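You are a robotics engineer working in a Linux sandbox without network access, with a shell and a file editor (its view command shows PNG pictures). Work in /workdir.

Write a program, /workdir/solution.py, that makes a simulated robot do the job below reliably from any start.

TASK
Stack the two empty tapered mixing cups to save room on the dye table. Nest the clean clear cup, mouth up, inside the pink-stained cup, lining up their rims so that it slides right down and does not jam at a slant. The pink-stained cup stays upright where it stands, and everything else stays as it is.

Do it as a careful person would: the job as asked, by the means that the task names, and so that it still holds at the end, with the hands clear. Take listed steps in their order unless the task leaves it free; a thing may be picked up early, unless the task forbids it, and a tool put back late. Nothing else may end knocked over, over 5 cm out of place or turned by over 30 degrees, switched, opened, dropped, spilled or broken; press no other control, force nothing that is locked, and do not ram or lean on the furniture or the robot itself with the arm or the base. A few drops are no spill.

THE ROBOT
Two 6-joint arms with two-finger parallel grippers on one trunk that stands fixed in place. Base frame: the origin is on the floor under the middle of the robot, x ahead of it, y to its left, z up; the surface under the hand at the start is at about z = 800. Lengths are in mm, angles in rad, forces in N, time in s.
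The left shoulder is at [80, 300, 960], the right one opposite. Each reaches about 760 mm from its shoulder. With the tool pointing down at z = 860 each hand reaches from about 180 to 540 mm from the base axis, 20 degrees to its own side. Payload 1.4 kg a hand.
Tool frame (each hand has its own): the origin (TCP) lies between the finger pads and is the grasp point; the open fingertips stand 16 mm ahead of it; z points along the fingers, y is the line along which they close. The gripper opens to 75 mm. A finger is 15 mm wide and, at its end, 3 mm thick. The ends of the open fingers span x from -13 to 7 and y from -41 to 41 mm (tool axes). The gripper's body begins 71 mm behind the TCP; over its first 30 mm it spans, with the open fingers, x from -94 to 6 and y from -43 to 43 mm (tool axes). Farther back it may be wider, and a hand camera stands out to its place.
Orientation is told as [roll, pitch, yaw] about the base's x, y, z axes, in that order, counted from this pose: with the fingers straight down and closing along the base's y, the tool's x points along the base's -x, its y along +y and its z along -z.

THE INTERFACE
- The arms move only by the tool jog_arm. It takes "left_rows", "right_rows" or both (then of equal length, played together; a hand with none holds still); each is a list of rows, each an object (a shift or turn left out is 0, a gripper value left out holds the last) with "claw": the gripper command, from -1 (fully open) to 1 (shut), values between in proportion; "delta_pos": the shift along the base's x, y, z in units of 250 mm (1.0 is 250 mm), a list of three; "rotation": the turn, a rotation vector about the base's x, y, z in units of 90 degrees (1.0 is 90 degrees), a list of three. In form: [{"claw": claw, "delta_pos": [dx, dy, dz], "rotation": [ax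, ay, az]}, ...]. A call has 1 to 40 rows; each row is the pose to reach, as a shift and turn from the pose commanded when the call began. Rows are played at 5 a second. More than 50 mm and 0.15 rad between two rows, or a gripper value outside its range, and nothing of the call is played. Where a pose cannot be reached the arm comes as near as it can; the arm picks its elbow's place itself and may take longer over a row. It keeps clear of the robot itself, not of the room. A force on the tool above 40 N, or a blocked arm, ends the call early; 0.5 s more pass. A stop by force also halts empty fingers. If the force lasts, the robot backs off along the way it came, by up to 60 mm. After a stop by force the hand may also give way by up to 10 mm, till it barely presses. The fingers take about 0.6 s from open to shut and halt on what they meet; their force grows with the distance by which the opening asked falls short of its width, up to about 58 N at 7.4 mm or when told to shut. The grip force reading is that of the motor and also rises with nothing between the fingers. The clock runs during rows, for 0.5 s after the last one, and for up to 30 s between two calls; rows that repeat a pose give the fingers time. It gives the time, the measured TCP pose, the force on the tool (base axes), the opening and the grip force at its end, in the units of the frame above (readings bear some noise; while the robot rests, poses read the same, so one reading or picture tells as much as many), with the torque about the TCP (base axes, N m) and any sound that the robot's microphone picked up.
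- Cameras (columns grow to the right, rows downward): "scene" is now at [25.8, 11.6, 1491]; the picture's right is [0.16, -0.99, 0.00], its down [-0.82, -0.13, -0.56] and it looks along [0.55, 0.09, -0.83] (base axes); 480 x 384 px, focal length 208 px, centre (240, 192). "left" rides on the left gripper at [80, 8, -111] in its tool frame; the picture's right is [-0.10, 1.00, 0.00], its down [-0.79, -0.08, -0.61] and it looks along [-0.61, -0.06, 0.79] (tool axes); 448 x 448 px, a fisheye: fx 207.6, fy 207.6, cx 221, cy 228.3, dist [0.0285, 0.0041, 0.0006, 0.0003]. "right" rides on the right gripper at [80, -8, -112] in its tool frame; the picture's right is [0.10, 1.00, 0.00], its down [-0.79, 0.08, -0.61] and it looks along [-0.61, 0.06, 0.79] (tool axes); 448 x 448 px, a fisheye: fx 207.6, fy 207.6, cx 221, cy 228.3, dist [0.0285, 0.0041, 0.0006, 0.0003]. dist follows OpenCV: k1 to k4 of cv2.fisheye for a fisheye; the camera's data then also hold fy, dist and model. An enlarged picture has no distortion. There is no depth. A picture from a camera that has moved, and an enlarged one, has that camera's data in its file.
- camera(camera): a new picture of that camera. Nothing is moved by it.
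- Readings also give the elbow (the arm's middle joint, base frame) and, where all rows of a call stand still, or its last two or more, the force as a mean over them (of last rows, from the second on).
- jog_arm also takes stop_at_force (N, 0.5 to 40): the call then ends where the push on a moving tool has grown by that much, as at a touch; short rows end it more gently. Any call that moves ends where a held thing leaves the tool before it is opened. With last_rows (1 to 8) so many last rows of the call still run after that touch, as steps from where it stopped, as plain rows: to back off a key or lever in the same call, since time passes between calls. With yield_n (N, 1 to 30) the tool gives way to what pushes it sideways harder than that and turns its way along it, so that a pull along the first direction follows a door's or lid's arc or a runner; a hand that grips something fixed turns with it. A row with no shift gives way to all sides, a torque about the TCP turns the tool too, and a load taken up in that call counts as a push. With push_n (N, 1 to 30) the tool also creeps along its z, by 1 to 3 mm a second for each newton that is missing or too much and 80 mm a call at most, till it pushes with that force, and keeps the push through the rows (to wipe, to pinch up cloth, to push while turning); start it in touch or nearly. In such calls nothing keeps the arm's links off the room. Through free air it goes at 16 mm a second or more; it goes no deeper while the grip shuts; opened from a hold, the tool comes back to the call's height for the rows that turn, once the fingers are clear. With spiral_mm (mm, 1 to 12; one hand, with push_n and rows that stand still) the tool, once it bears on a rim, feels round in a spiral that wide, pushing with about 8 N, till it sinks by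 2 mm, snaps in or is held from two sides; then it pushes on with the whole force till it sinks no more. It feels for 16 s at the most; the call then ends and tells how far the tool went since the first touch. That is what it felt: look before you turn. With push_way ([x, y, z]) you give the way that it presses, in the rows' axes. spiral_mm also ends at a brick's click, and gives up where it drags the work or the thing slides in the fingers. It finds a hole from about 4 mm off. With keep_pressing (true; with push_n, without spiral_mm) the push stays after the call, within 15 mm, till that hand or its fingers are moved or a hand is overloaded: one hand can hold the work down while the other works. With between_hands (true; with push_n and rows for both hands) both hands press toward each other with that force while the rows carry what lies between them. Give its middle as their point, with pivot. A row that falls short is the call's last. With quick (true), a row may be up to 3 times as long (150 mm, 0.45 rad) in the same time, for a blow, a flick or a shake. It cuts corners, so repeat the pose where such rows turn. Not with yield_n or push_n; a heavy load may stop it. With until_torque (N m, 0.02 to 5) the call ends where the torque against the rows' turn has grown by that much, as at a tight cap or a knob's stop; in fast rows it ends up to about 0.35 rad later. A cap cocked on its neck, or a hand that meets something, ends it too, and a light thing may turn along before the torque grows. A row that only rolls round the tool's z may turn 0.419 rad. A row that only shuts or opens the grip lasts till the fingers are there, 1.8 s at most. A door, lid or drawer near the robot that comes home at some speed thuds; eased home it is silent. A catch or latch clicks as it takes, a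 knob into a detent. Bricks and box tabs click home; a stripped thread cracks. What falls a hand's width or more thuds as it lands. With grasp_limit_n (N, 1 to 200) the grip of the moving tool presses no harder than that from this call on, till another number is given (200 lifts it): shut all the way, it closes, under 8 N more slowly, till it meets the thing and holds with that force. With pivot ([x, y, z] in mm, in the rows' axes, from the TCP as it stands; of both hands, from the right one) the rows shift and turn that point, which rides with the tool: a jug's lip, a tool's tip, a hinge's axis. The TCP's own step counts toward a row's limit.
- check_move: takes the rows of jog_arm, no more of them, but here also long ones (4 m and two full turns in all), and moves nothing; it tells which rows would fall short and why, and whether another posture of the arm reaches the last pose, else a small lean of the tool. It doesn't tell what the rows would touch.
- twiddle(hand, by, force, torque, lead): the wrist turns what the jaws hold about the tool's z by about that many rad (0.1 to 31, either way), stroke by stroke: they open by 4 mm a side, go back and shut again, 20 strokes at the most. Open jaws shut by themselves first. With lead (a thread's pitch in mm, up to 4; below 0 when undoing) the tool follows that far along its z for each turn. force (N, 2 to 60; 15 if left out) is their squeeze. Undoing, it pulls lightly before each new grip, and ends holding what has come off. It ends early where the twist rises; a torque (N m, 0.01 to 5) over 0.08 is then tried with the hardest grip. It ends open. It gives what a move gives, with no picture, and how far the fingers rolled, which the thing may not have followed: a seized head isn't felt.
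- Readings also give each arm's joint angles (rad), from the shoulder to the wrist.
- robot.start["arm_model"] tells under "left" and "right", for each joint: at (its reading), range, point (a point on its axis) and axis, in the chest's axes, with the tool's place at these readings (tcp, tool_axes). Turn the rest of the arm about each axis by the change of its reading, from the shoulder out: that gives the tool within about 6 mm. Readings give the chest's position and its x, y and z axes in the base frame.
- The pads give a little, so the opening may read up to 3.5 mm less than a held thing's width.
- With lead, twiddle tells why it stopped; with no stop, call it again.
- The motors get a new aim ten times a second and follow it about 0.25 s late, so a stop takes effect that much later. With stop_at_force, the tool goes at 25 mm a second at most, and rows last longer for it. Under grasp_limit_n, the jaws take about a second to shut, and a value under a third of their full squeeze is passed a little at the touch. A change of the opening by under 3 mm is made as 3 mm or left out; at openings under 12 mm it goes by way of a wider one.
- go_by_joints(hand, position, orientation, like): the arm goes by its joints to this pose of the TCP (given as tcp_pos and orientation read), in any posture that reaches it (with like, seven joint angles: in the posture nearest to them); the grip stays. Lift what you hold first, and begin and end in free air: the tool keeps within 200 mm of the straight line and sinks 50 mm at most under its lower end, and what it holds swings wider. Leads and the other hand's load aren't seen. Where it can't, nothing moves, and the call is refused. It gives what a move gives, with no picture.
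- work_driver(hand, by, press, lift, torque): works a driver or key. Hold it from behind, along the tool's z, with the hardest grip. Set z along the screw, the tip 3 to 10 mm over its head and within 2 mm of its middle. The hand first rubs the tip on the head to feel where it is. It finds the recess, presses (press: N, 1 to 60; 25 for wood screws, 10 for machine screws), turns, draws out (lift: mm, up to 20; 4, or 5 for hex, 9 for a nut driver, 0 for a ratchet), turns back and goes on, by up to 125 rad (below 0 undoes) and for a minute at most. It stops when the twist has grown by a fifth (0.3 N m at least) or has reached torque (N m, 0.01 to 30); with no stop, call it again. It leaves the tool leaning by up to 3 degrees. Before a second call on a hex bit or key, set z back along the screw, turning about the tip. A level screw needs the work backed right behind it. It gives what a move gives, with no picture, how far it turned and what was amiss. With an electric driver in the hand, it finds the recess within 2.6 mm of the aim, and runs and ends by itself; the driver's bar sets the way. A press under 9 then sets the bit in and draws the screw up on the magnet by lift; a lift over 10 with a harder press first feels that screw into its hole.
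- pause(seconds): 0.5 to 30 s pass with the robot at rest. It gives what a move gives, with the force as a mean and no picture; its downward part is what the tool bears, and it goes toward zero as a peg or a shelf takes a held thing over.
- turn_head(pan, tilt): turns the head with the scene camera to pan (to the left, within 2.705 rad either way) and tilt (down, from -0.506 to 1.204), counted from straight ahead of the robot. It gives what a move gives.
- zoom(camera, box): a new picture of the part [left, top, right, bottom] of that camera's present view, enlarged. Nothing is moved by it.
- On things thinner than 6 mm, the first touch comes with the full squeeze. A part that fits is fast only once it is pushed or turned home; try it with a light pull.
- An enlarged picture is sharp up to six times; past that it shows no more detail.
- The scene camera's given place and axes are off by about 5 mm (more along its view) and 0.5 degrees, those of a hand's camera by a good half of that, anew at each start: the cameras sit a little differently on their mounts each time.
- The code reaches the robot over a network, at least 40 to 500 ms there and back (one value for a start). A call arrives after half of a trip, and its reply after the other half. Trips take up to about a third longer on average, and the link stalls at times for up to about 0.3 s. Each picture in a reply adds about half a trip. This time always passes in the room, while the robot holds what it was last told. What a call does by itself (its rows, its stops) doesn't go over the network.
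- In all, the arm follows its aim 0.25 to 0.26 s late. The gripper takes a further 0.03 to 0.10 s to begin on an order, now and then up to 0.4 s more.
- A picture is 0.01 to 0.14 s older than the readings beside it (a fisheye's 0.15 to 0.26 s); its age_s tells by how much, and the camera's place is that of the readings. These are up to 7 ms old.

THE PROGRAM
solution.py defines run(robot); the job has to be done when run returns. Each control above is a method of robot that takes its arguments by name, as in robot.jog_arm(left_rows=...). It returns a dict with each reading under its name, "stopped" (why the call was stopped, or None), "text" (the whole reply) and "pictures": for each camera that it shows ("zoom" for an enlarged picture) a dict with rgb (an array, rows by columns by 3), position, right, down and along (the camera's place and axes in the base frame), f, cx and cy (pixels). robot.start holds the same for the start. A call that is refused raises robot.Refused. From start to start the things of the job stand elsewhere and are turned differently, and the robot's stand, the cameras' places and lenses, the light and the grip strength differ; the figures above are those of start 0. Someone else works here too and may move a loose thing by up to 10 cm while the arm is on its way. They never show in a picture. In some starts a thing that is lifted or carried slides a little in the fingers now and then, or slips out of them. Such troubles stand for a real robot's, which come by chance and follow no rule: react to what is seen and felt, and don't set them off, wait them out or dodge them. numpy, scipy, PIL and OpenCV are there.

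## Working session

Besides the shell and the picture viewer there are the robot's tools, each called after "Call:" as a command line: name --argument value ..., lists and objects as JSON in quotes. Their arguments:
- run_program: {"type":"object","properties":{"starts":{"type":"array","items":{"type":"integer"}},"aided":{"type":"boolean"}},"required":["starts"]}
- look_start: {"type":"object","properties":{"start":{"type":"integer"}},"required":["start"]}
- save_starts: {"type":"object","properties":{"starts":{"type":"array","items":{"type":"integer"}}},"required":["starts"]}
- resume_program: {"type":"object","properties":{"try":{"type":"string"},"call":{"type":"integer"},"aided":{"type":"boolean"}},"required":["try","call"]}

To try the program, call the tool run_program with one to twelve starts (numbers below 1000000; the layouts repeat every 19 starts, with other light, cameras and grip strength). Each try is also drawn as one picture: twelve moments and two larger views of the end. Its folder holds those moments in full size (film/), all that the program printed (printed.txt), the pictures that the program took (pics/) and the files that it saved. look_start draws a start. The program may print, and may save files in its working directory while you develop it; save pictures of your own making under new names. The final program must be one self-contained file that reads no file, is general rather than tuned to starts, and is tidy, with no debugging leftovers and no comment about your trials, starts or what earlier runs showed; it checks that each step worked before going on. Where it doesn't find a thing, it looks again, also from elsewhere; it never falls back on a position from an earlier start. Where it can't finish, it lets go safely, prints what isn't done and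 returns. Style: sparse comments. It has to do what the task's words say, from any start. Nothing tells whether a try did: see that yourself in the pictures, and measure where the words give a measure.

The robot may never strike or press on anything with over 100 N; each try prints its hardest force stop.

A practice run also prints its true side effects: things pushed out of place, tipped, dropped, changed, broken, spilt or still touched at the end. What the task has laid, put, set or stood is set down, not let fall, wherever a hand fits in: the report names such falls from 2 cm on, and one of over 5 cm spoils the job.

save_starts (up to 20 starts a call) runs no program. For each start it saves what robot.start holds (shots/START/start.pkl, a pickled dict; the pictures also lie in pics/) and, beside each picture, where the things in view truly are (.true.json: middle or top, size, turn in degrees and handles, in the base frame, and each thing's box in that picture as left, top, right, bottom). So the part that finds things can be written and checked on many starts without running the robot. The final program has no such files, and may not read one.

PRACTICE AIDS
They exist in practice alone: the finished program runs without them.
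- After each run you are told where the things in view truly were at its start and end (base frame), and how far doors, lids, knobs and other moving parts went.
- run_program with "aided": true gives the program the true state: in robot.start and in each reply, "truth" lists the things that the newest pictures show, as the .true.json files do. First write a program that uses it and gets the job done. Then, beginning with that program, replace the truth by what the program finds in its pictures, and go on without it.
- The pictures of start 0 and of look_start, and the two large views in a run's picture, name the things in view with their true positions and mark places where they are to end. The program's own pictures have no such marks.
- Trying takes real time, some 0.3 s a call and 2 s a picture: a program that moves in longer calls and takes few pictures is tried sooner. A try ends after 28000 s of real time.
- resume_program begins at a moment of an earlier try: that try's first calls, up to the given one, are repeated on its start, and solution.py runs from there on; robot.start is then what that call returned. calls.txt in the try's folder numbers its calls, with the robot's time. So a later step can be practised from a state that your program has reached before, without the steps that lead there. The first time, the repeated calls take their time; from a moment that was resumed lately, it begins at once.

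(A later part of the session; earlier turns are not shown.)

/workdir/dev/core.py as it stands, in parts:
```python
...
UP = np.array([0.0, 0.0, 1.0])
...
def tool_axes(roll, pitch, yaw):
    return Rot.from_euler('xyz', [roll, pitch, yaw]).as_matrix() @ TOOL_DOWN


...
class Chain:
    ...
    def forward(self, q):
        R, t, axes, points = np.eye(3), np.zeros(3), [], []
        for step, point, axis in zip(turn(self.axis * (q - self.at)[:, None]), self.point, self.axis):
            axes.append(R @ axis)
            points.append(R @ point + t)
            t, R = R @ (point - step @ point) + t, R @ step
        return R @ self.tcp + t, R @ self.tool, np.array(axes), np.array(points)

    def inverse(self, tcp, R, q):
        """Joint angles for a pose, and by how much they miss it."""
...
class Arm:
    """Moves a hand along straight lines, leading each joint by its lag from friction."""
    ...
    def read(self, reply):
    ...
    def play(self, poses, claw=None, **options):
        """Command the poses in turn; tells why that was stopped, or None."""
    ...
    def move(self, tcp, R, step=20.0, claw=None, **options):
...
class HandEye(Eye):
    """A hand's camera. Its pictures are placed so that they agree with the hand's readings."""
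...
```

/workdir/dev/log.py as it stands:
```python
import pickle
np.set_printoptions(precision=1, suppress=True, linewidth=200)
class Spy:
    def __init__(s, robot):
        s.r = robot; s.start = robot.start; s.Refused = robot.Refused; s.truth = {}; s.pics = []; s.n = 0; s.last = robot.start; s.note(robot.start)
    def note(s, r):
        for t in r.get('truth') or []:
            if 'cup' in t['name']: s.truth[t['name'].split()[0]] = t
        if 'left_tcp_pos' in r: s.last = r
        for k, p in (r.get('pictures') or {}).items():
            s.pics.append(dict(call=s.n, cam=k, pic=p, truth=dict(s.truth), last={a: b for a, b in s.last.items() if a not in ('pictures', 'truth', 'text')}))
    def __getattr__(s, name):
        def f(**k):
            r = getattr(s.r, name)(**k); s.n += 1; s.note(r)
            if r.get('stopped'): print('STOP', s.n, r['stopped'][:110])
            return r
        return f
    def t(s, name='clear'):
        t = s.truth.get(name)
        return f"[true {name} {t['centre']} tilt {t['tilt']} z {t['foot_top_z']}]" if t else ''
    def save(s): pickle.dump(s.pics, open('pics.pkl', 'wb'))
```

View /tmp/a.png

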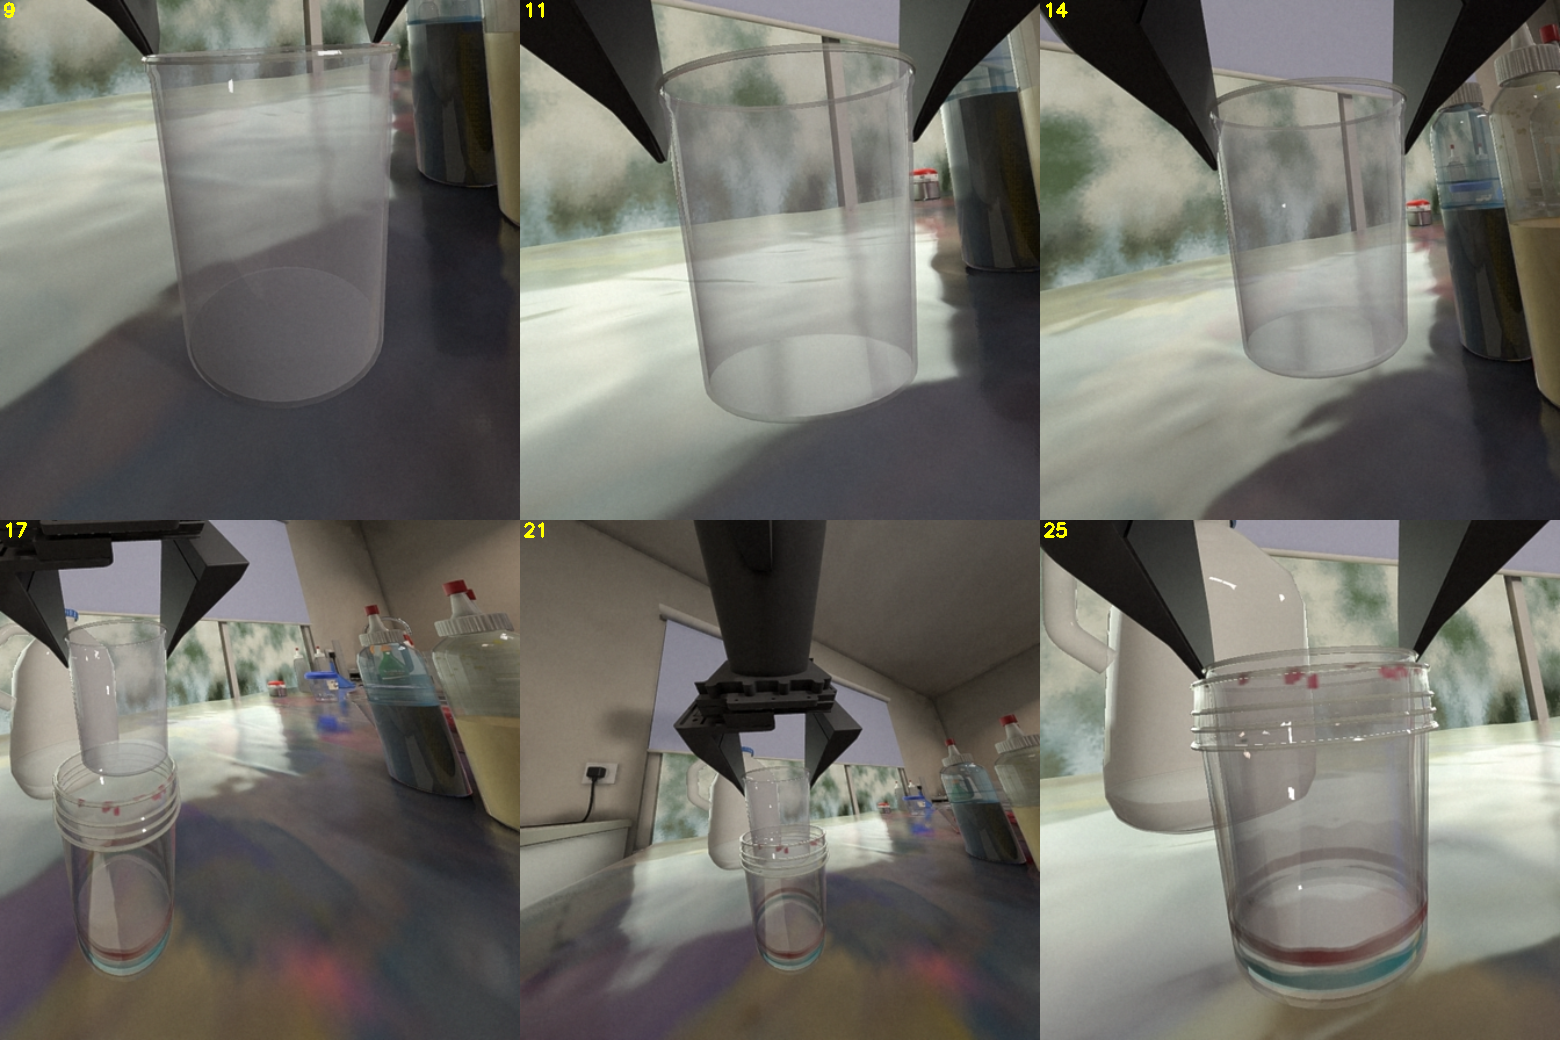

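```bash
cd /workdir && grep -n zoom runs/009_start0/calls.txt | head -30 | cut -c1-200; python3 - <<'E'
import pickle,numpy as np
d=pickle.load(open('runs/009_start0/pics.pkl','rb'))
for i,p in enumerate(d):
    q=p['pic']
    if p['cam']=='zoom' and q['rgb'].shape[0]==q['rgb'].shape[1]:
        n=q['rgb'].shape[0]; f=q['f']
        print(i,p['call'],n,round(f),np.round([-q['cx']/f,(n-q['cx'])/f,-q['cy']/f,(n-q['cy'])/f],2), [k for k in q if k not in('rgb','position','right','down','along','f','cx','cy')])
print({k:v for k,v in d[2]['pic'].items() if k!='rgb'})
E
```

```text
3:3 1.6 s zoom
4:4 2.6 s zoom
5:5 2.8 s zoom
8:8 13.5 s zoom
10:10 16.3 s zoom
16:16 25.3 s zoom
22:22 33.8 s zoom
28:28 42.5 s zoom
30:30 45.4 s zoom
32:32 48.1 s zoom
34:34 50.8 s zoom
36:36 53.4 s zoom
38:38 59.9 s zoom
39:39 60.4 s zoom
44:44 67.6 s zoom
45:45 68.1 s zoom
51:51 77.3 s zoom
52:52 77.8 s zoom
58:58 86.7 s zoom
59:59 87.2 s zoom
61:61 89.7 s zoom
63:63 91.8 s zoom
65:65 95.7 s zoom
67:67 99.6 s zoom
7 8 448 252 [-0.88  0.9  -0.71  1.06] ['age_s']
8 10 448 104 [-2.14  2.15 -2.14  2.15] ['age_s']
9 16 448 345 [-0.61  0.69 -1.28  0.01] ['age_s']
10 22 448 339 [-0.65  0.68 -1.41 -0.09] ['age_s']
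11 28 448 389 [-0.53  0.62 -0.93  0.22] ['age_s']
12 30 448 306 [-0.68  0.78 -1.12  0.34] ['age_s']
13 32 448 307 [-0.68  0.79 -1.12  0.34] ['age_s']
14 34 448 307 [-0.68  0.79 -1.12  0.34] ['age_s']
15 36 448 307 [-0.68  0.79 -1.12  0.34] ['age_s']
16 38 448 311 [-0.67  0.77 -1.12  0.32] ['age_s']
17 39 448 160 [-2.14  0.66 -2.14  0.66] ['age_s']
18 44 448 311 [-0.67  0.77 -1.12  0.32] ['age_s']
19 45 448 159 [-2.14  0.68 -2.14  0.68] ['age_s']
20 51 448 311 [-0.67  0.77 -1.12  0.32] ['age_s']
21 52 448 104 [-2.14  2.15 -2.14  2.15] ['age_s']
22 58 448 311 [-0.67  0.77 -1.12  0.32] ['age_s']
23 59 448 149 [-0.86  2.15 -2.14  0.86] ['age_s']
24 61 448 311 [-0.67  0.77 -1.12  0.32] ['age_s']
25 63 448 311 [-0.67  0.77 -1.12  0.32] ['age_s']
26 65 448 104 [-2.14  2.15 -2.14  2.15] ['age_s']
{'position': array([316.4, 309.8, 996.7]), 'right': array([0.0997, 0.995 , 0.006 ]), 'down': array([ 0.7854, -0.0824,  0.6134]), 'along': array([ 0.6109, -0.0564, -0.7897]), 'f': 207.6, 'cx': 221.0, 'cy': 228.3, 'fy': 207.6, 'dist': array([0.0285, 0.0041, 0.0006, 0.0003]), 'model': 'fisheye', 'age_s': 0.204}
```

```bash
cd /workdir && cat > dev/e7.py <<'E'
def job(robot):
    arm = Arm(robot, 'left'); eye = HandEye(robot, arm)
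    boxes = [[200,20,248,120],[220,20,228,120],[150,60,300,70],[174,5,274,105],[224,30,226,130],[100,100,110,110],[174,0,274,60]]
    out = []
    for b in boxes:
        try:
            q = robot.zoom(camera='left', box=b)['pictures']['zoom']; n = q['rgb'].shape; f = q['f']
            print(b, n, round(f), np.round([-q['cx']/f,(n[1]-q['cx'])/f,-q['cy']/f,(n[0]-q['cy'])/f],3).tolist())
        except robot.Refused as e: print(b, 'refused', e)
    R = tool_axes(0, -np.radians(64), -0.5)
    arm.move(arm.tcp+90*UP, arm.R)
    P = np.array([560., 20, 980])
    arm.move(P, R)
    rng = np.random.default_rng(0)
    for i in range(40):
        d = rng.normal(size=3)*[1.5, 3, 6, 15][i % 4]
        T = (P if i % 4 == 3 else arm.tcp)+d
        q0 = arm.q.copy(); qd = arm.chain.inverse(T, R, q0)[0]
        c0 = arm.chain.inverse(*arm.asked, q0)[0]
        arm.move(T, R, 8)
        q1 = arm.q.copy(); p1 = arm.tcp.copy(); j1 = arm.reply['left_joint angles']
        arm.read(robot.pause(seconds=0.6))
        out.append(dict(q0=q0, qd=qd, c0=c0, c=arm.chain.inverse(*arm.asked, q0)[0], q1=q1, q2=arm.q.copy(), T=T, p1=p1, p2=arm.tcp.copy(), j=j1))
    pickle.dump(out, open('moves.pkl', 'wb'))
E
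cat dev/core.py dev/log.py dev/e7.py > solution.py
```

```text
(no output)
```

Call:
run_program --starts '[0]'

```text
start 0: the program crashed; ended at 0 s after 0 calls; force stops 0; side effects: none; picture: runs/010_start0/film.png
truly, at the start (base frame, mm): clear mixing cup middle [587.0, -89.0, 840.0], turned -42.0 degrees; stained mixing cup middle [652.0, 102.0, 841.0], turned 152.0 degrees; jar lid middle [401.0, -250.0, 888.0], turned -90.0 degrees; white cotton square middle [464.0, 282.0, 801.0], its own corners [[330.0, 403.0, 802.0], [338.0, 166.0, 801.0], [581.0, 169.0, 801.0], [574.0, 406.0, 802.0]], 100% lying open; lemon yellow dye jar middle [401.0, -250.0, 846.0], turned -90.0 degrees; jar lid middle [449.0, -317.0, 888.0], turned -90.0 degrees; turquoise dye jar middle [449.0, -317.0, 846.0], turned -90.0 degrees; jar lid middle [427.0, -168.0, 888.0], turned -90.0 degrees; fuchsia dye jar middle [427.0, -168.0, 846.0], turned -90.0 degrees; round dye tub middle [446.0, -451.0, 846.0], turned -80.0 degrees; pink cloth bundle middle [446.0, -452.0, 834.0]; fuchsia dye bottle middle [556.0, -286.0, 885.0], turned -90.0 degrees; yellow dye bottle middle [552.0, -217.0, 885.0], turned -90.0 degrees; nozzle cap middle [556.0, -286.0, 982.0], turned -90.0 degrees; nozzle cap middle [552.0, -217.0, 982.0], turned -90.0 degrees; turquoise dye bottle middle [610.0, -245.0, 885.0], turned -90.0 degrees
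truly, at the end (base frame, mm): clear mixing cup middle [587.0, -89.0, 840.0], turned -42.0 degrees; stained mixing cup middle [652.0, 102.0, 841.0], turned 152.0 degrees; jar lid middle [401.0, -250.0, 888.0], turned -90.0 degrees; white cotton square middle [464.0, 282.0, 801.0], its own corners [[330.0, 403.0, 802.0], [338.0, 166.0, 801.0], [581.0, 169.0, 801.0], [574.0, 406.0, 802.0]], 100% lying open; lemon yellow dye jar middle [401.0, -250.0, 846.0], turned -90.0 degrees; jar lid middle [449.0, -317.0, 888.0], turned -90.0 degrees; turquoise dye jar middle [449.0, -317.0, 846.0], turned -90.0 degrees; jar lid middle [427.0, -168.0, 888.0], turned -90.0 degrees; fuchsia dye jar middle [427.0, -168.0, 846.0], turned -90.0 degrees; round dye tub middle [446.0, -451.0, 846.0], turned -80.0 degrees; pink cloth bundle middle [446.0, -452.0, 834.0]; fuchsia dye bottle middle [556.0, -286.0, 885.0], turned -90.0 degrees; yellow dye bottle middle [552.0, -217.0, 885.0], turned -90.0 degrees; nozzle cap middle [556.0, -286.0, 982.0], turned -90.0 degrees; nozzle cap middle [552.0, -217.0, 982.0], turned -90.0 degrees; turquoise dye bottle middle [610.0, -245.0, 885.0], turned -90.0 degrees
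Traceback (most recent call last):
KeyError: 'run'
```

```bash
cd /workdir && cat >> dev/log.py <<'E'
def run(robot):
    robot = Spy(robot)
    try: job(robot)
    finally: robot.save()
E
cat dev/core.py dev/log.py dev/e7.py > solution.py
```

```text
(no output)
```

Call:
run_program --starts '[0]' --aided true

```text
start 0: the program ran to its end; ended at 136 s after 89 calls; force stops 0; side effects: none; picture: runs/011_start0/film.png
truly, at the start (base frame, mm): clear mixing cup middle [587.0, -89.0, 840.0], turned -42.0 degrees; stained mixing cup middle [652.0, 102.0, 841.0], turned 152.0 degrees; jar lid middle [401.0, -250.0, 888.0], turned -90.0 degrees; white cotton square middle [464.0, 282.0, 801.0], its own corners [[330.0, 403.0, 802.0], [338.0, 166.0, 801.0], [581.0, 169.0, 801.0], [574.0, 406.0, 802.0]], 100% lying open; lemon yellow dye jar middle [401.0, -250.0, 846.0], turned -90.0 degrees; jar lid middle [449.0, -317.0, 888.0], turned -90.0 degrees; turquoise dye jar middle [449.0, -317.0, 846.0], turned -90.0 degrees; jar lid middle [427.0, -168.0, 888.0], turned -90.0 degrees; fuchsia dye jar middle [427.0, -168.0, 846.0], turned -90.0 degrees; round dye tub middle [446.0, -451.0, 846.0], turned -80.0 degrees; pink cloth bundle middle [446.0, -452.0, 834.0]; fuchsia dye bottle middle [556.0, -286.0, 885.0], turned -90.0 degrees; yellow dye bottle middle [552.0, -217.0, 885.0], turned -90.0 degrees; nozzle cap middle [556.0, -286.0, 982.0], turned -90.0 degrees; nozzle cap middle [552.0, -217.0, 982.0], turned -90.0 degrees; turquoise dye bottle middle [610.0, -245.0, 885.0], turned -90.0 degrees
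truly, at the end (base frame, mm): clear mixing cup middle [587.0, -89.0, 840.0], turned -42.0 degrees; stained mixing cup middle [652.0, 102.0, 841.0], turned 152.0 degrees; jar lid middle [401.0, -250.0, 888.0], turned -90.0 degrees; lemon yellow dye jar middle [401.0, -250.0, 846.0], turned -90.0 degrees; jar lid middle [449.0, -317.0, 888.0], turned -90.0 degrees; turquoise dye jar middle [449.0, -317.0, 846.0], turned -90.0 degrees; jar lid middle [427.0, -168.0, 888.0], turned -90.0 degrees; fuchsia dye jar middle [427.0, -168.0, 846.0], turned -90.0 degrees; round dye tub middle [446.0, -451.0, 846.0], turned -80.0 degrees; pink cloth bundle middle [446.0, -452.0, 834.0]; fuchsia dye bottle middle [556.0, -286.0, 885.0], turned -90.0 degrees; nozzle cap middle [552.0, -217.0, 982.0], turned -90.0 degrees; yellow dye bottle middle [552.0, -217.0, 885.0], turned -90.0 degrees; nozzle cap middle [556.0, -286.0, 982.0], turned -90.0 degrees; nozzle cap middle [610.0, -245.0, 982.0], turned -90.0 degrees; jug cap middle [848.0, 119.0, 1055.0], turned -68.0 degrees
[200, 20, 248, 120] (448, 448, 3) 492 [-0.434, 0.477, -1.48, -0.569]
[220, 20, 228, 120] (448, 448, 3) 498 [-0.428, 0.471, -1.468, -0.569]
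[150, 60, 300, 70] (448, 448, 3) 467 [-0.451, 0.508, -1.486, -0.526]
[174, 5, 274, 105] (448, 448, 3) 412 [-0.518, 0.569, -1.752, -0.666]
[224, 30, 226, 130] (448, 448, 3) 540 [-0.375, 0.455, -1.338, -0.508]
[100, 100, 110, 110] (448, 448, 3) 1671 [-0.84, -0.572, -0.884, -0.616]
[174, 0, 274, 60] (448, 448, 3) 543 [-0.386, 0.439, -1.843, -1.019]
```

```bash
cd /workdir && python3 - <<'E'
import pickle,numpy as np
np.set_printoptions(precision=1,suppress=True,linewidth=220,formatter={'float':lambda x:'%5.1f'%x})
d=pickle.load(open('runs/011_start0/moves.pkl','rb'))
print('want | moved | lead after | creep | pos err')
for m in d[:28]:
    print((m['qd']-m['q0'])[:5]*1e3,(m['q1']-m['q0'])[:5]*1e3,(m['c']-m['q2'])[:5]*1e3,np.abs(m['q2']-m['q1']).max().round(4)*1e3,m['p2']-m['T'])
E
```

```text
want | moved | lead after | creep | pos err
[ -0.7   3.4 -17.9  25.5  -3.4] [ -4.6   5.5 -17.0  22.5 -12.3] [ -0.4  14.4 -14.0  12.4   0.7] 2.6 [  0.7   0.5  -1.0]
[  4.3   2.8  -8.6   5.8   7.2] [  2.6   7.1 -16.2  14.1   5.5] [  3.3  11.8  -6.9   4.9   6.2] 2.0 [  0.4  -0.3   0.2]
[-19.7  18.7  -8.0 -13.7 -16.8] [-19.3  16.3  -8.3 -14.0 -14.8] [ -3.9  14.0 -10.4  -9.5  -7.5] 0.5 [  0.2   0.0   1.5]
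[ 61.0 -66.0  99.5 -30.0  53.1] [ 57.7 -61.8  97.7 -27.4  50.5] [  7.5 -15.9  12.5 -11.9  10.8] 2.6 [  0.8   1.2  -2.0]
[  5.4  -9.3  25.2 -20.8   6.6] [  6.7 -11.3  23.7 -10.3   6.2] [  6.2 -13.8  13.9 -22.4  11.2] 0.0 [ -1.4   0.0  -0.3]
[  6.3  -4.3  15.9 -18.4   7.2] [  9.3  -4.1  14.5 -21.0  12.5] [  3.2 -14.0  15.3 -19.7   5.9] 0.0 [  0.2  -1.0   1.0]
[-16.8  -2.4   3.5   2.4 -17.7] [-17.1  -0.0   9.2   4.5 -14.8] [ -3.4 -16.2   9.2   7.7  -8.6] 0.4 [ -1.1   1.4  -4.1]
[-38.6 135.0 -249.2 103.6 -37.9] [-40.2 135.6 -254.2 110.1 -43.4] [ -1.9  11.2  -5.3   2.6  -2.8] 0.8 [  0.2  -0.0   0.7]
[ -0.2   4.5  -0.9  -5.6   4.0] [ -1.7   1.0  -1.3 -13.7   2.5] [ -0.4  15.4  -5.2  -1.2   7.1] 0.4 [  1.3   0.1   3.7]
[  5.5  -2.7  -8.1  22.9   5.0] [  5.6  -2.6 -15.8  32.4   9.4] [  3.5 -12.1  -3.3  -0.3   2.7] 0.4 [  0.5   0.6   1.5]
[  7.1 -18.1  33.2 -17.1   2.1] [  6.1 -15.0  31.7  -9.6   2.9] [  4.7 -15.1  13.0 -17.4   4.8] 0.4 [ -0.1   1.2  -2.4]
[-20.4 -49.6  90.4 -49.9 -20.1] [-19.9 -49.8  90.5 -47.8 -22.0] [ -3.9 -14.6  12.7 -16.5  -3.6] 0.3 [ -0.6  -0.3  -0.3]
[  2.4  -4.7   3.8  -1.1   4.5] [  4.3  -4.3   6.4  -4.1   3.3] [  1.6 -14.7   9.6 -13.3   6.7] 0.5 [ -0.8  -1.1  -0.8]
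[  3.6  17.2 -44.2  27.0   6.1] [  5.3  17.5 -52.2  37.7  11.8] [  1.6  11.6  -2.7  -1.6   0.8] 0.5 [  0.0  -0.2   1.4]
[-19.1  16.0 -28.0   9.0 -21.2] [-19.7  15.5 -31.4  16.9 -22.9] [ -3.0  12.4  -7.8   1.7  -3.9] 0.0 [ -0.4   0.3   0.2]
[-14.5 -124.9 117.7   3.2 -11.9] [-15.7 -127.0 127.7   2.4 -14.1] [ -2.1 -10.5   3.3   6.9  -3.3] 3.4 [ -1.6   1.3  -3.2]
[ -6.6   1.8   2.5 -13.2  -4.9] [ -5.0   1.0  20.1 -27.0  -2.8] [ -5.0  12.7  -7.1   5.0  -7.5] 0.8 [ -1.7   0.2  -4.8]
[  3.8 -14.8  14.9  -3.1   2.8] [  5.6 -14.5  23.1  -2.6   7.9] [  1.6 -12.4   3.5 -10.5   0.3] 0.5 [ -1.6   0.6  -3.8]
[  1.8 -34.9  44.0 -18.1  -1.9] [  3.0 -31.6  44.9 -15.2  -7.5] [  2.3 -15.3   9.8 -13.2  -0.1] 0.4 [ -1.3  -1.2  -2.7]
[ 59.2 206.2 -169.6 -43.5  59.9] [ 58.0 203.2 -168.4 -51.7  58.4] [  4.9  15.0 -12.4  -5.1   7.2] 0.0 [  1.1   0.1   2.8]
[  4.0   1.7 -21.5  29.9   4.0] [  2.1   2.9 -14.8  21.9   1.0] [  6.5  13.7 -18.5  17.2  10.1] 0.5 [  0.2   0.7  -2.0]
[  0.1  -5.8  12.2  -6.4   1.4] [  2.1  -1.1  12.8  -9.7   5.7] [  4.1 -17.0  11.4  -7.9   5.6] 1.6 [ -0.1  -0.9  -2.4]
[-25.7  10.7 -29.8  15.8 -25.4] [-26.9  11.6 -33.2  18.3 -24.2] [ -2.3  10.9  -7.0   6.5  -6.8] 0.8 [  0.9   0.7   0.6]
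[ 38.6 -205.0 235.0 -29.5  32.4] [ 38.9 -201.4 233.0 -24.1  33.4] [  3.3 -15.6  13.2 -15.0   4.6] 0.0 [ -0.0   0.4  -2.1]
[ -1.1   1.1  -7.2  -0.9  -1.7] [ -6.7   0.3 -18.9  -5.6 -10.0] [  2.1 -14.9   1.4 -11.1   2.8] 1.0 [  3.7  -0.2   6.7]
[ 10.5  -5.8 -17.6  40.7  12.7] [  5.2  -3.5 -19.5  36.1   7.5] [  8.7 -16.9 -10.1  15.7  10.5] 1.5 [  2.0   0.9   0.6]
[-24.4 -21.0  19.7   6.1 -21.6] [-23.7 -22.9  25.2  11.3 -22.7] [ -4.3 -15.2   5.4   9.5  -4.5] 0.4 [ -2.1   0.4  -2.6]
[  9.2 139.7 -40.0 -108.5  10.0] [ 10.0 141.4 -52.6 -92.7   7.6] [  2.6  10.2   1.9 -25.8   7.8] 0.5 [  0.1  -1.2   1.5]
```

```bash
cd /workdir && python3 - <<'E'
import pickle,numpy as np
np.set_printoptions(precision=1,suppress=True,linewidth=220,formatter={'float':lambda x:'%5.1f'%x})
d=pickle.load(open('runs/011_start0/moves.pkl','rb'))
J=np.array([m['j'] for m in d]); Q=np.array([m['q1'] for m in d])
print(J[0]); e=(J[:,[0,1,3,4,5,6]]-Q)*1e3; print(e.mean(0),e.std(0))
for k in range(6):
    print('joint',k)
    rows=[((m['q2']-m['q0'])[k]*1e3,(m['c']-m['c0'])[k]*1e3,(m['c0']-m['q0'])[k]*1e3,(m['c']-m['q2'])[k]*1e3) for m in d]
    rows.sort()
    if k in(0,1,2,3):
        print(' moved',' '.join('%4d'%round(r[0]) for r in rows)); print(' lead0',' '.join('%4d'%round(r[2]) for r in rows)); print(' lead1',' '.join('%4d'%round(r[3]) for r in rows))
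E
```

```text
[  0.5   0.5   0.0   1.6  -0.1   1.6   0.0]
[ -0.1  -0.4  -0.4   0.7  -0.3  -0.4] [  0.6   0.7   1.4   1.2   1.1   0.6]
joint 0
 moved  -87  -40  -27  -24  -20  -20  -19  -19  -17  -16   -7   -5   -4   -2   -2   -1    0    1    1    2    2    3    3    3    4    4    5    5    6    6    6    6    7    9   10   15   21   39   57   58
 lead0    6   -3    4    9    5    2   -2    3    3   -3    3   -2    5    2   -2    4   -1    1    6    5    7    2   -1    3    7   -4    0    2    2    0   -5    4    8    6   -4    5    5   -2   -4    2
 lead1   -2   -2   -2   -4   -4   -3   -1   -4   -3   -2    2   -5    0   -2    0    6   -1    5    7    7    4    2    1    2    6    2    3    9    2    4    2    5    6    3    3    5    4    3    8    5
joint 1
 moved -201 -126  -62  -50  -37  -32  -23  -17  -15  -14  -11  -11   -8   -7   -6   -5   -4   -4   -3   -3   -1    0    0    1    1    3    3    5    6    7    8   12   16   17   17   18   54  136  141  203
 lead0   11   12   14  -15  -13  -12  -17   16  -12   13  -16   11  -20   10  -19  -15  -14  -15   11   15   14  -14  -16  -11   11  -20   15   14   17  -15  -15  -17   12   12  -13  -15   16  -16  -15  -15
 lead1  -16  -11  -16  -15  -20  -15  -15  -13  -15  -12  -14  -20  -13  -15  -15  -15  -14  -17  -19  -12  -17  -16  -15   13   15   11   14   12   14   16   16   11   12   14   11   12    9   11   10   15
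joint 2
 moved -255 -168  -89  -67  -53  -53  -49  -40  -34  -31  -20  -19  -17  -16  -16  -15  -10   -9   -1    4    7    8   10   12   14   14   15   21   23   23   24   26   26   31   37   45   91   98  126  233
 lead0    9   10  -13    6    5   10   12    0   11   -3   13    1  -14   -5  -14  -12   16   -7   -5    5   13    7   15  -19  -10   14   -2    3   -7    8   12  -10    2   -3  -15    4   13  -10   -8   -7
 lead1   -5  -12   -6   -2    2   -3  -13  -15   -7   -8    1  -10  -14   -3   -7  -19  -10  -10   -5   12   10   16    9   11    8   15    7   -7    4    5   14    5    0   13    6   10   13   12    3   13
joint 3
 moved  -92  -52  -48  -31  -28  -28  -27  -24  -21  -15  -14  -14  -14  -14  -11  -10   -9   -8   -8   -5   -4   -3   -2    4    6   11   13   17   19   19   22   23   33   34   35   37   38   38  104  111
 lead0   10  -13  -17  -26    7   -9    0    6  -22  -10    0    3    5   -1   -4  -12    0   17   15  -15  -16   -3    5  -20    2   16   12   -2   -3   -8   -5   -1   -1   -4  -11  -17  -13   10  -10    8
 lead1  -26   -5  -16   -4    5  -12   -3  -15  -20  -13   -4   -1   -9    0   -3  -22  -17   -8  -10  -11  -13  -17  -10    8    7   10    5    2   -1    6   17   12    0   15   16   10   -2    8    0    3
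joint 4
joint 5
```

```bash
cd /workdir && cat > dev/e8.py <<'E'
def job(robot):
    arm = Arm(robot, 'left')
    R = tool_axes(0, -np.radians(64), -0.5)
    arm.move(arm.tcp+90*UP, arm.R)
    arm.move(np.array([560., 20, 980]), R)
    arm.read(robot.pause(seconds=1))
    c = arm.chain.inverse(*arm.asked, arm.q)[0]
    out = []
    for k, s in ((0, 2), (2, 5), (3, 5), (1, 5)):
        for rows, ds in ((4, [1]*8+[-1]*10), (1, [8, -8, 6, -6]), (10, [8, -8, 6, -6])):
            for d in ds:
                c1 = c.copy(); c1[k] += d*s/1000
                ps = [arm.chain.forward(c+(c1-c)*u)[:2] for u in np.arange(1, rows+1)/rows]
                arm.play(ps+ps[-1:]*2); c = c1
                out.append((k, rows, c.copy(), arm.q.copy(), arm.reply['left_joint angles']))
    pickle.dump(out, open('moves.pkl', 'wb'))
E
cat dev/core.py dev/log.py dev/e8.py > solution.py
```

```text
(no output)
```

Call:
run_program --starts '[0]' --aided true

```text
start 0: the program ran to its end; ended at 213 s after 107 calls; force stops 0; side effects: none; picture: runs/012_start0/film.png
truly, at the start (base frame, mm): clear mixing cup middle [587.0, -89.0, 840.0], turned -42.0 degrees; stained mixing cup middle [652.0, 102.0, 841.0], turned 152.0 degrees; jar lid middle [401.0, -250.0, 888.0], turned -90.0 degrees; white cotton square middle [464.0, 282.0, 801.0], its own corners [[330.0, 403.0, 802.0], [338.0, 166.0, 801.0], [581.0, 169.0, 801.0], [574.0, 406.0, 802.0]], 100% lying open; lemon yellow dye jar middle [401.0, -250.0, 846.0], turned -90.0 degrees; jar lid middle [449.0, -317.0, 888.0], turned -90.0 degrees; turquoise dye jar middle [449.0, -317.0, 846.0], turned -90.0 degrees; jar lid middle [427.0, -168.0, 888.0], turned -90.0 degrees; fuchsia dye jar middle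 [427.0, -168.0, 846.0], turned -90.0 degrees; round dye tub middle [446.0, -451.0, 846.0], turned -80.0 degrees; pink cloth bundle middle [446.0, -452.0, 834.0]; fuchsia dye bottle middle [556.0, -286.0, 885.0], turned -90.0 degrees; yellow dye bottle middle [552.0, -217.0, 885.0], turned -90.0 degrees; nozzle cap middle [556.0, -286.0, 982.0], turned -90.0 degrees; nozzle cap middle [552.0, -217.0, 982.0], turned -90.0 degrees; turquoise dye bottle middle [610.0, -245.0, 885.0], turned -90.0 degrees
truly, at the end (base frame, mm): clear mixing cup middle [587.0, -89.0, 840.0], turned -42.0 degrees; stained mixing cup middle [652.0, 102.0, 841.0], turned 152.0 degrees; jar lid middle [401.0, -250.0, 888.0], turned -90.0 degrees; lemon yellow dye jar middle [401.0, -250.0, 846.0], turned -90.0 degrees; jar lid middle [449.0, -317.0, 888.0], turned -90.0 degrees; turquoise dye jar middle [449.0, -317.0, 846.0], turned -90.0 degrees; jar lid middle [427.0, -168.0, 888.0], turned -90.0 degrees; fuchsia dye jar middle [427.0, -168.0, 846.0], turned -90.0 degrees; round dye tub middle [446.0, -451.0, 846.0], turned -80.0 degrees; pink cloth bundle middle [446.0, -452.0, 834.0]; nozzle cap middle [552.0, -217.0, 982.0], turned -90.0 degrees; fuchsia dye bottle middle [556.0, -286.0, 885.0], turned -90.0 degrees; yellow dye bottle middle [552.0, -217.0, 885.0], turned -90.0 degrees; nozzle cap middle [556.0, -286.0, 982.0], turned -90.0 degrees; nozzle cap middle [610.0, -245.0, 982.0], turned -90.0 degrees; turquoise dye bottle middle [610.0, -245.0, 885.0], turned -90.0 degrees
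```

```bash
cd /workdir && python3 - <<'E'
import pickle,numpy as np
d=pickle.load(open('runs/012_start0/moves.pkl','rb'))
for k in (0,2,3,1):
    r=[x for x in d if x[0]==k]; b=r[0][2][k]
    print('joint',k)
    print(' rows',' '.join('%4d'%x[1] for x in r))
    print(' cmd ',' '.join('%4d'%round((x[2][k]-b)*1e3) for x in r)); print(' meas',' '.join('%4d'%round((x[3][k]-b)*1e3) for x in r)); print(' lead',' '.join('%4d'%round((x[2][k]-x[3][k])*1e3) for x in r))
    print(' othr',' '.join('%4d'%round(np.abs(np.delete(x[3]-y[3],k)).max()*1e3) for x,y in zip(r,r[:1]+r)))
E
```

```text
joint 0
 rows    4    4    4    4    4    4    4    4    4    4    4    4    4    4    4    4    4    4    1    1    1    1   10   10   10   10
 cmd     0    2    4    6    8   10   12   14   12   10    8    6    4    2    0   -2   -4   -6   10   -6    6   -6   10   -6    6   -6
 meas   -4   -2    1    3    6    8    8   12   11   10    9    8    7    4    3    3   -1   -8    6   -3    1   -4    5   -5    2   -4
 lead    4    4    3    3    2    2    4    2    1    0   -1   -2   -3   -2   -3   -5   -3    2    4   -3    5   -2    5   -1    4   -2
 othr    0    1    2    2    1    5    1    1    2    1    1    1    1    1    2    0    1    7    8    3    3    7    7    3    4    4
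joint 2
 rows    4    4    4    4    4    4    4    4    4    4    4    4    4    4    4    4    4    4    1    1    1    1   10   10   10   10
 cmd     0    5   10   15   20   25   30   35   30   25   20   15   10    5    0   -5  -10  -15   25  -15   15  -15   25  -15   15  -15
 meas   -1   -1   11   11   17   25   25   32   32   27   23   15    5    5    4    4   -5   -9   26  -11    1   -9   28  -10    8  -10
 lead    1    6   -1    4    3    0    5    3   -2   -2   -3    0    5    0   -4   -9   -5   -6   -1   -4   14   -6   -3   -5    7   -5
 othr    0    1    4    6    2    5   10    8    1    4    2    6    5    8    1   12    8    5    4    1    2    5   13    9    3    3
joint 3
 rows    4    4    4    4    4    4    4    4    4    4    4    4    4    4    4    4    4    4    1    1    1    1   10   10   10   10
 cmd     0    5   10   15   20   25   30   35   30   25   20   15   10    5    0   -5  -10  -15   25  -15   15  -15   25  -15   15  -15
 meas    5    1    2   22   22   19   23   35   35   34   26   26   15   15    2    3    0  -10   13   -6    6  -14   23  -10   13  -12
 lead   -5    4    8   -7   -2    6    7    0   -5   -9   -6  -11   -5  -10   -2   -8  -10   -5   12   -9    9   -1    2   -5    2   -3
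 othr    0    2    1    6    1    2    2    3    0    2    3    1    2    1    1    1    2    4    1    2    3    1    3    3    2    1
joint 1
 rows    4    4    4    4    4    4    4    4    4    4    4    4    4    4    4    4    4    4    1    1    1    1   10   10   10   10
 cmd     0    5   10   15   20   25   30   35   30   25   20   15   10    5    0   -5  -10  -15   25  -15   15  -15   25  -15   15  -15
 meas   -7   -6   -1    2    4   10   15   20   19   19   19   19   18   18   17   10    5    0    7    5    6    5   17    1    4    1
 lead    7   11   11   13   16   15   15   15   11    6    1   -4   -8  -13  -17  -15  -15  -15   18  -20    9  -20    8  -16   11  -16
 othr    0    3    1    2    3    2    1    4    1    4    1    2    3    2    3    4    1    1    2    5    4    7    2    3    6    6
```

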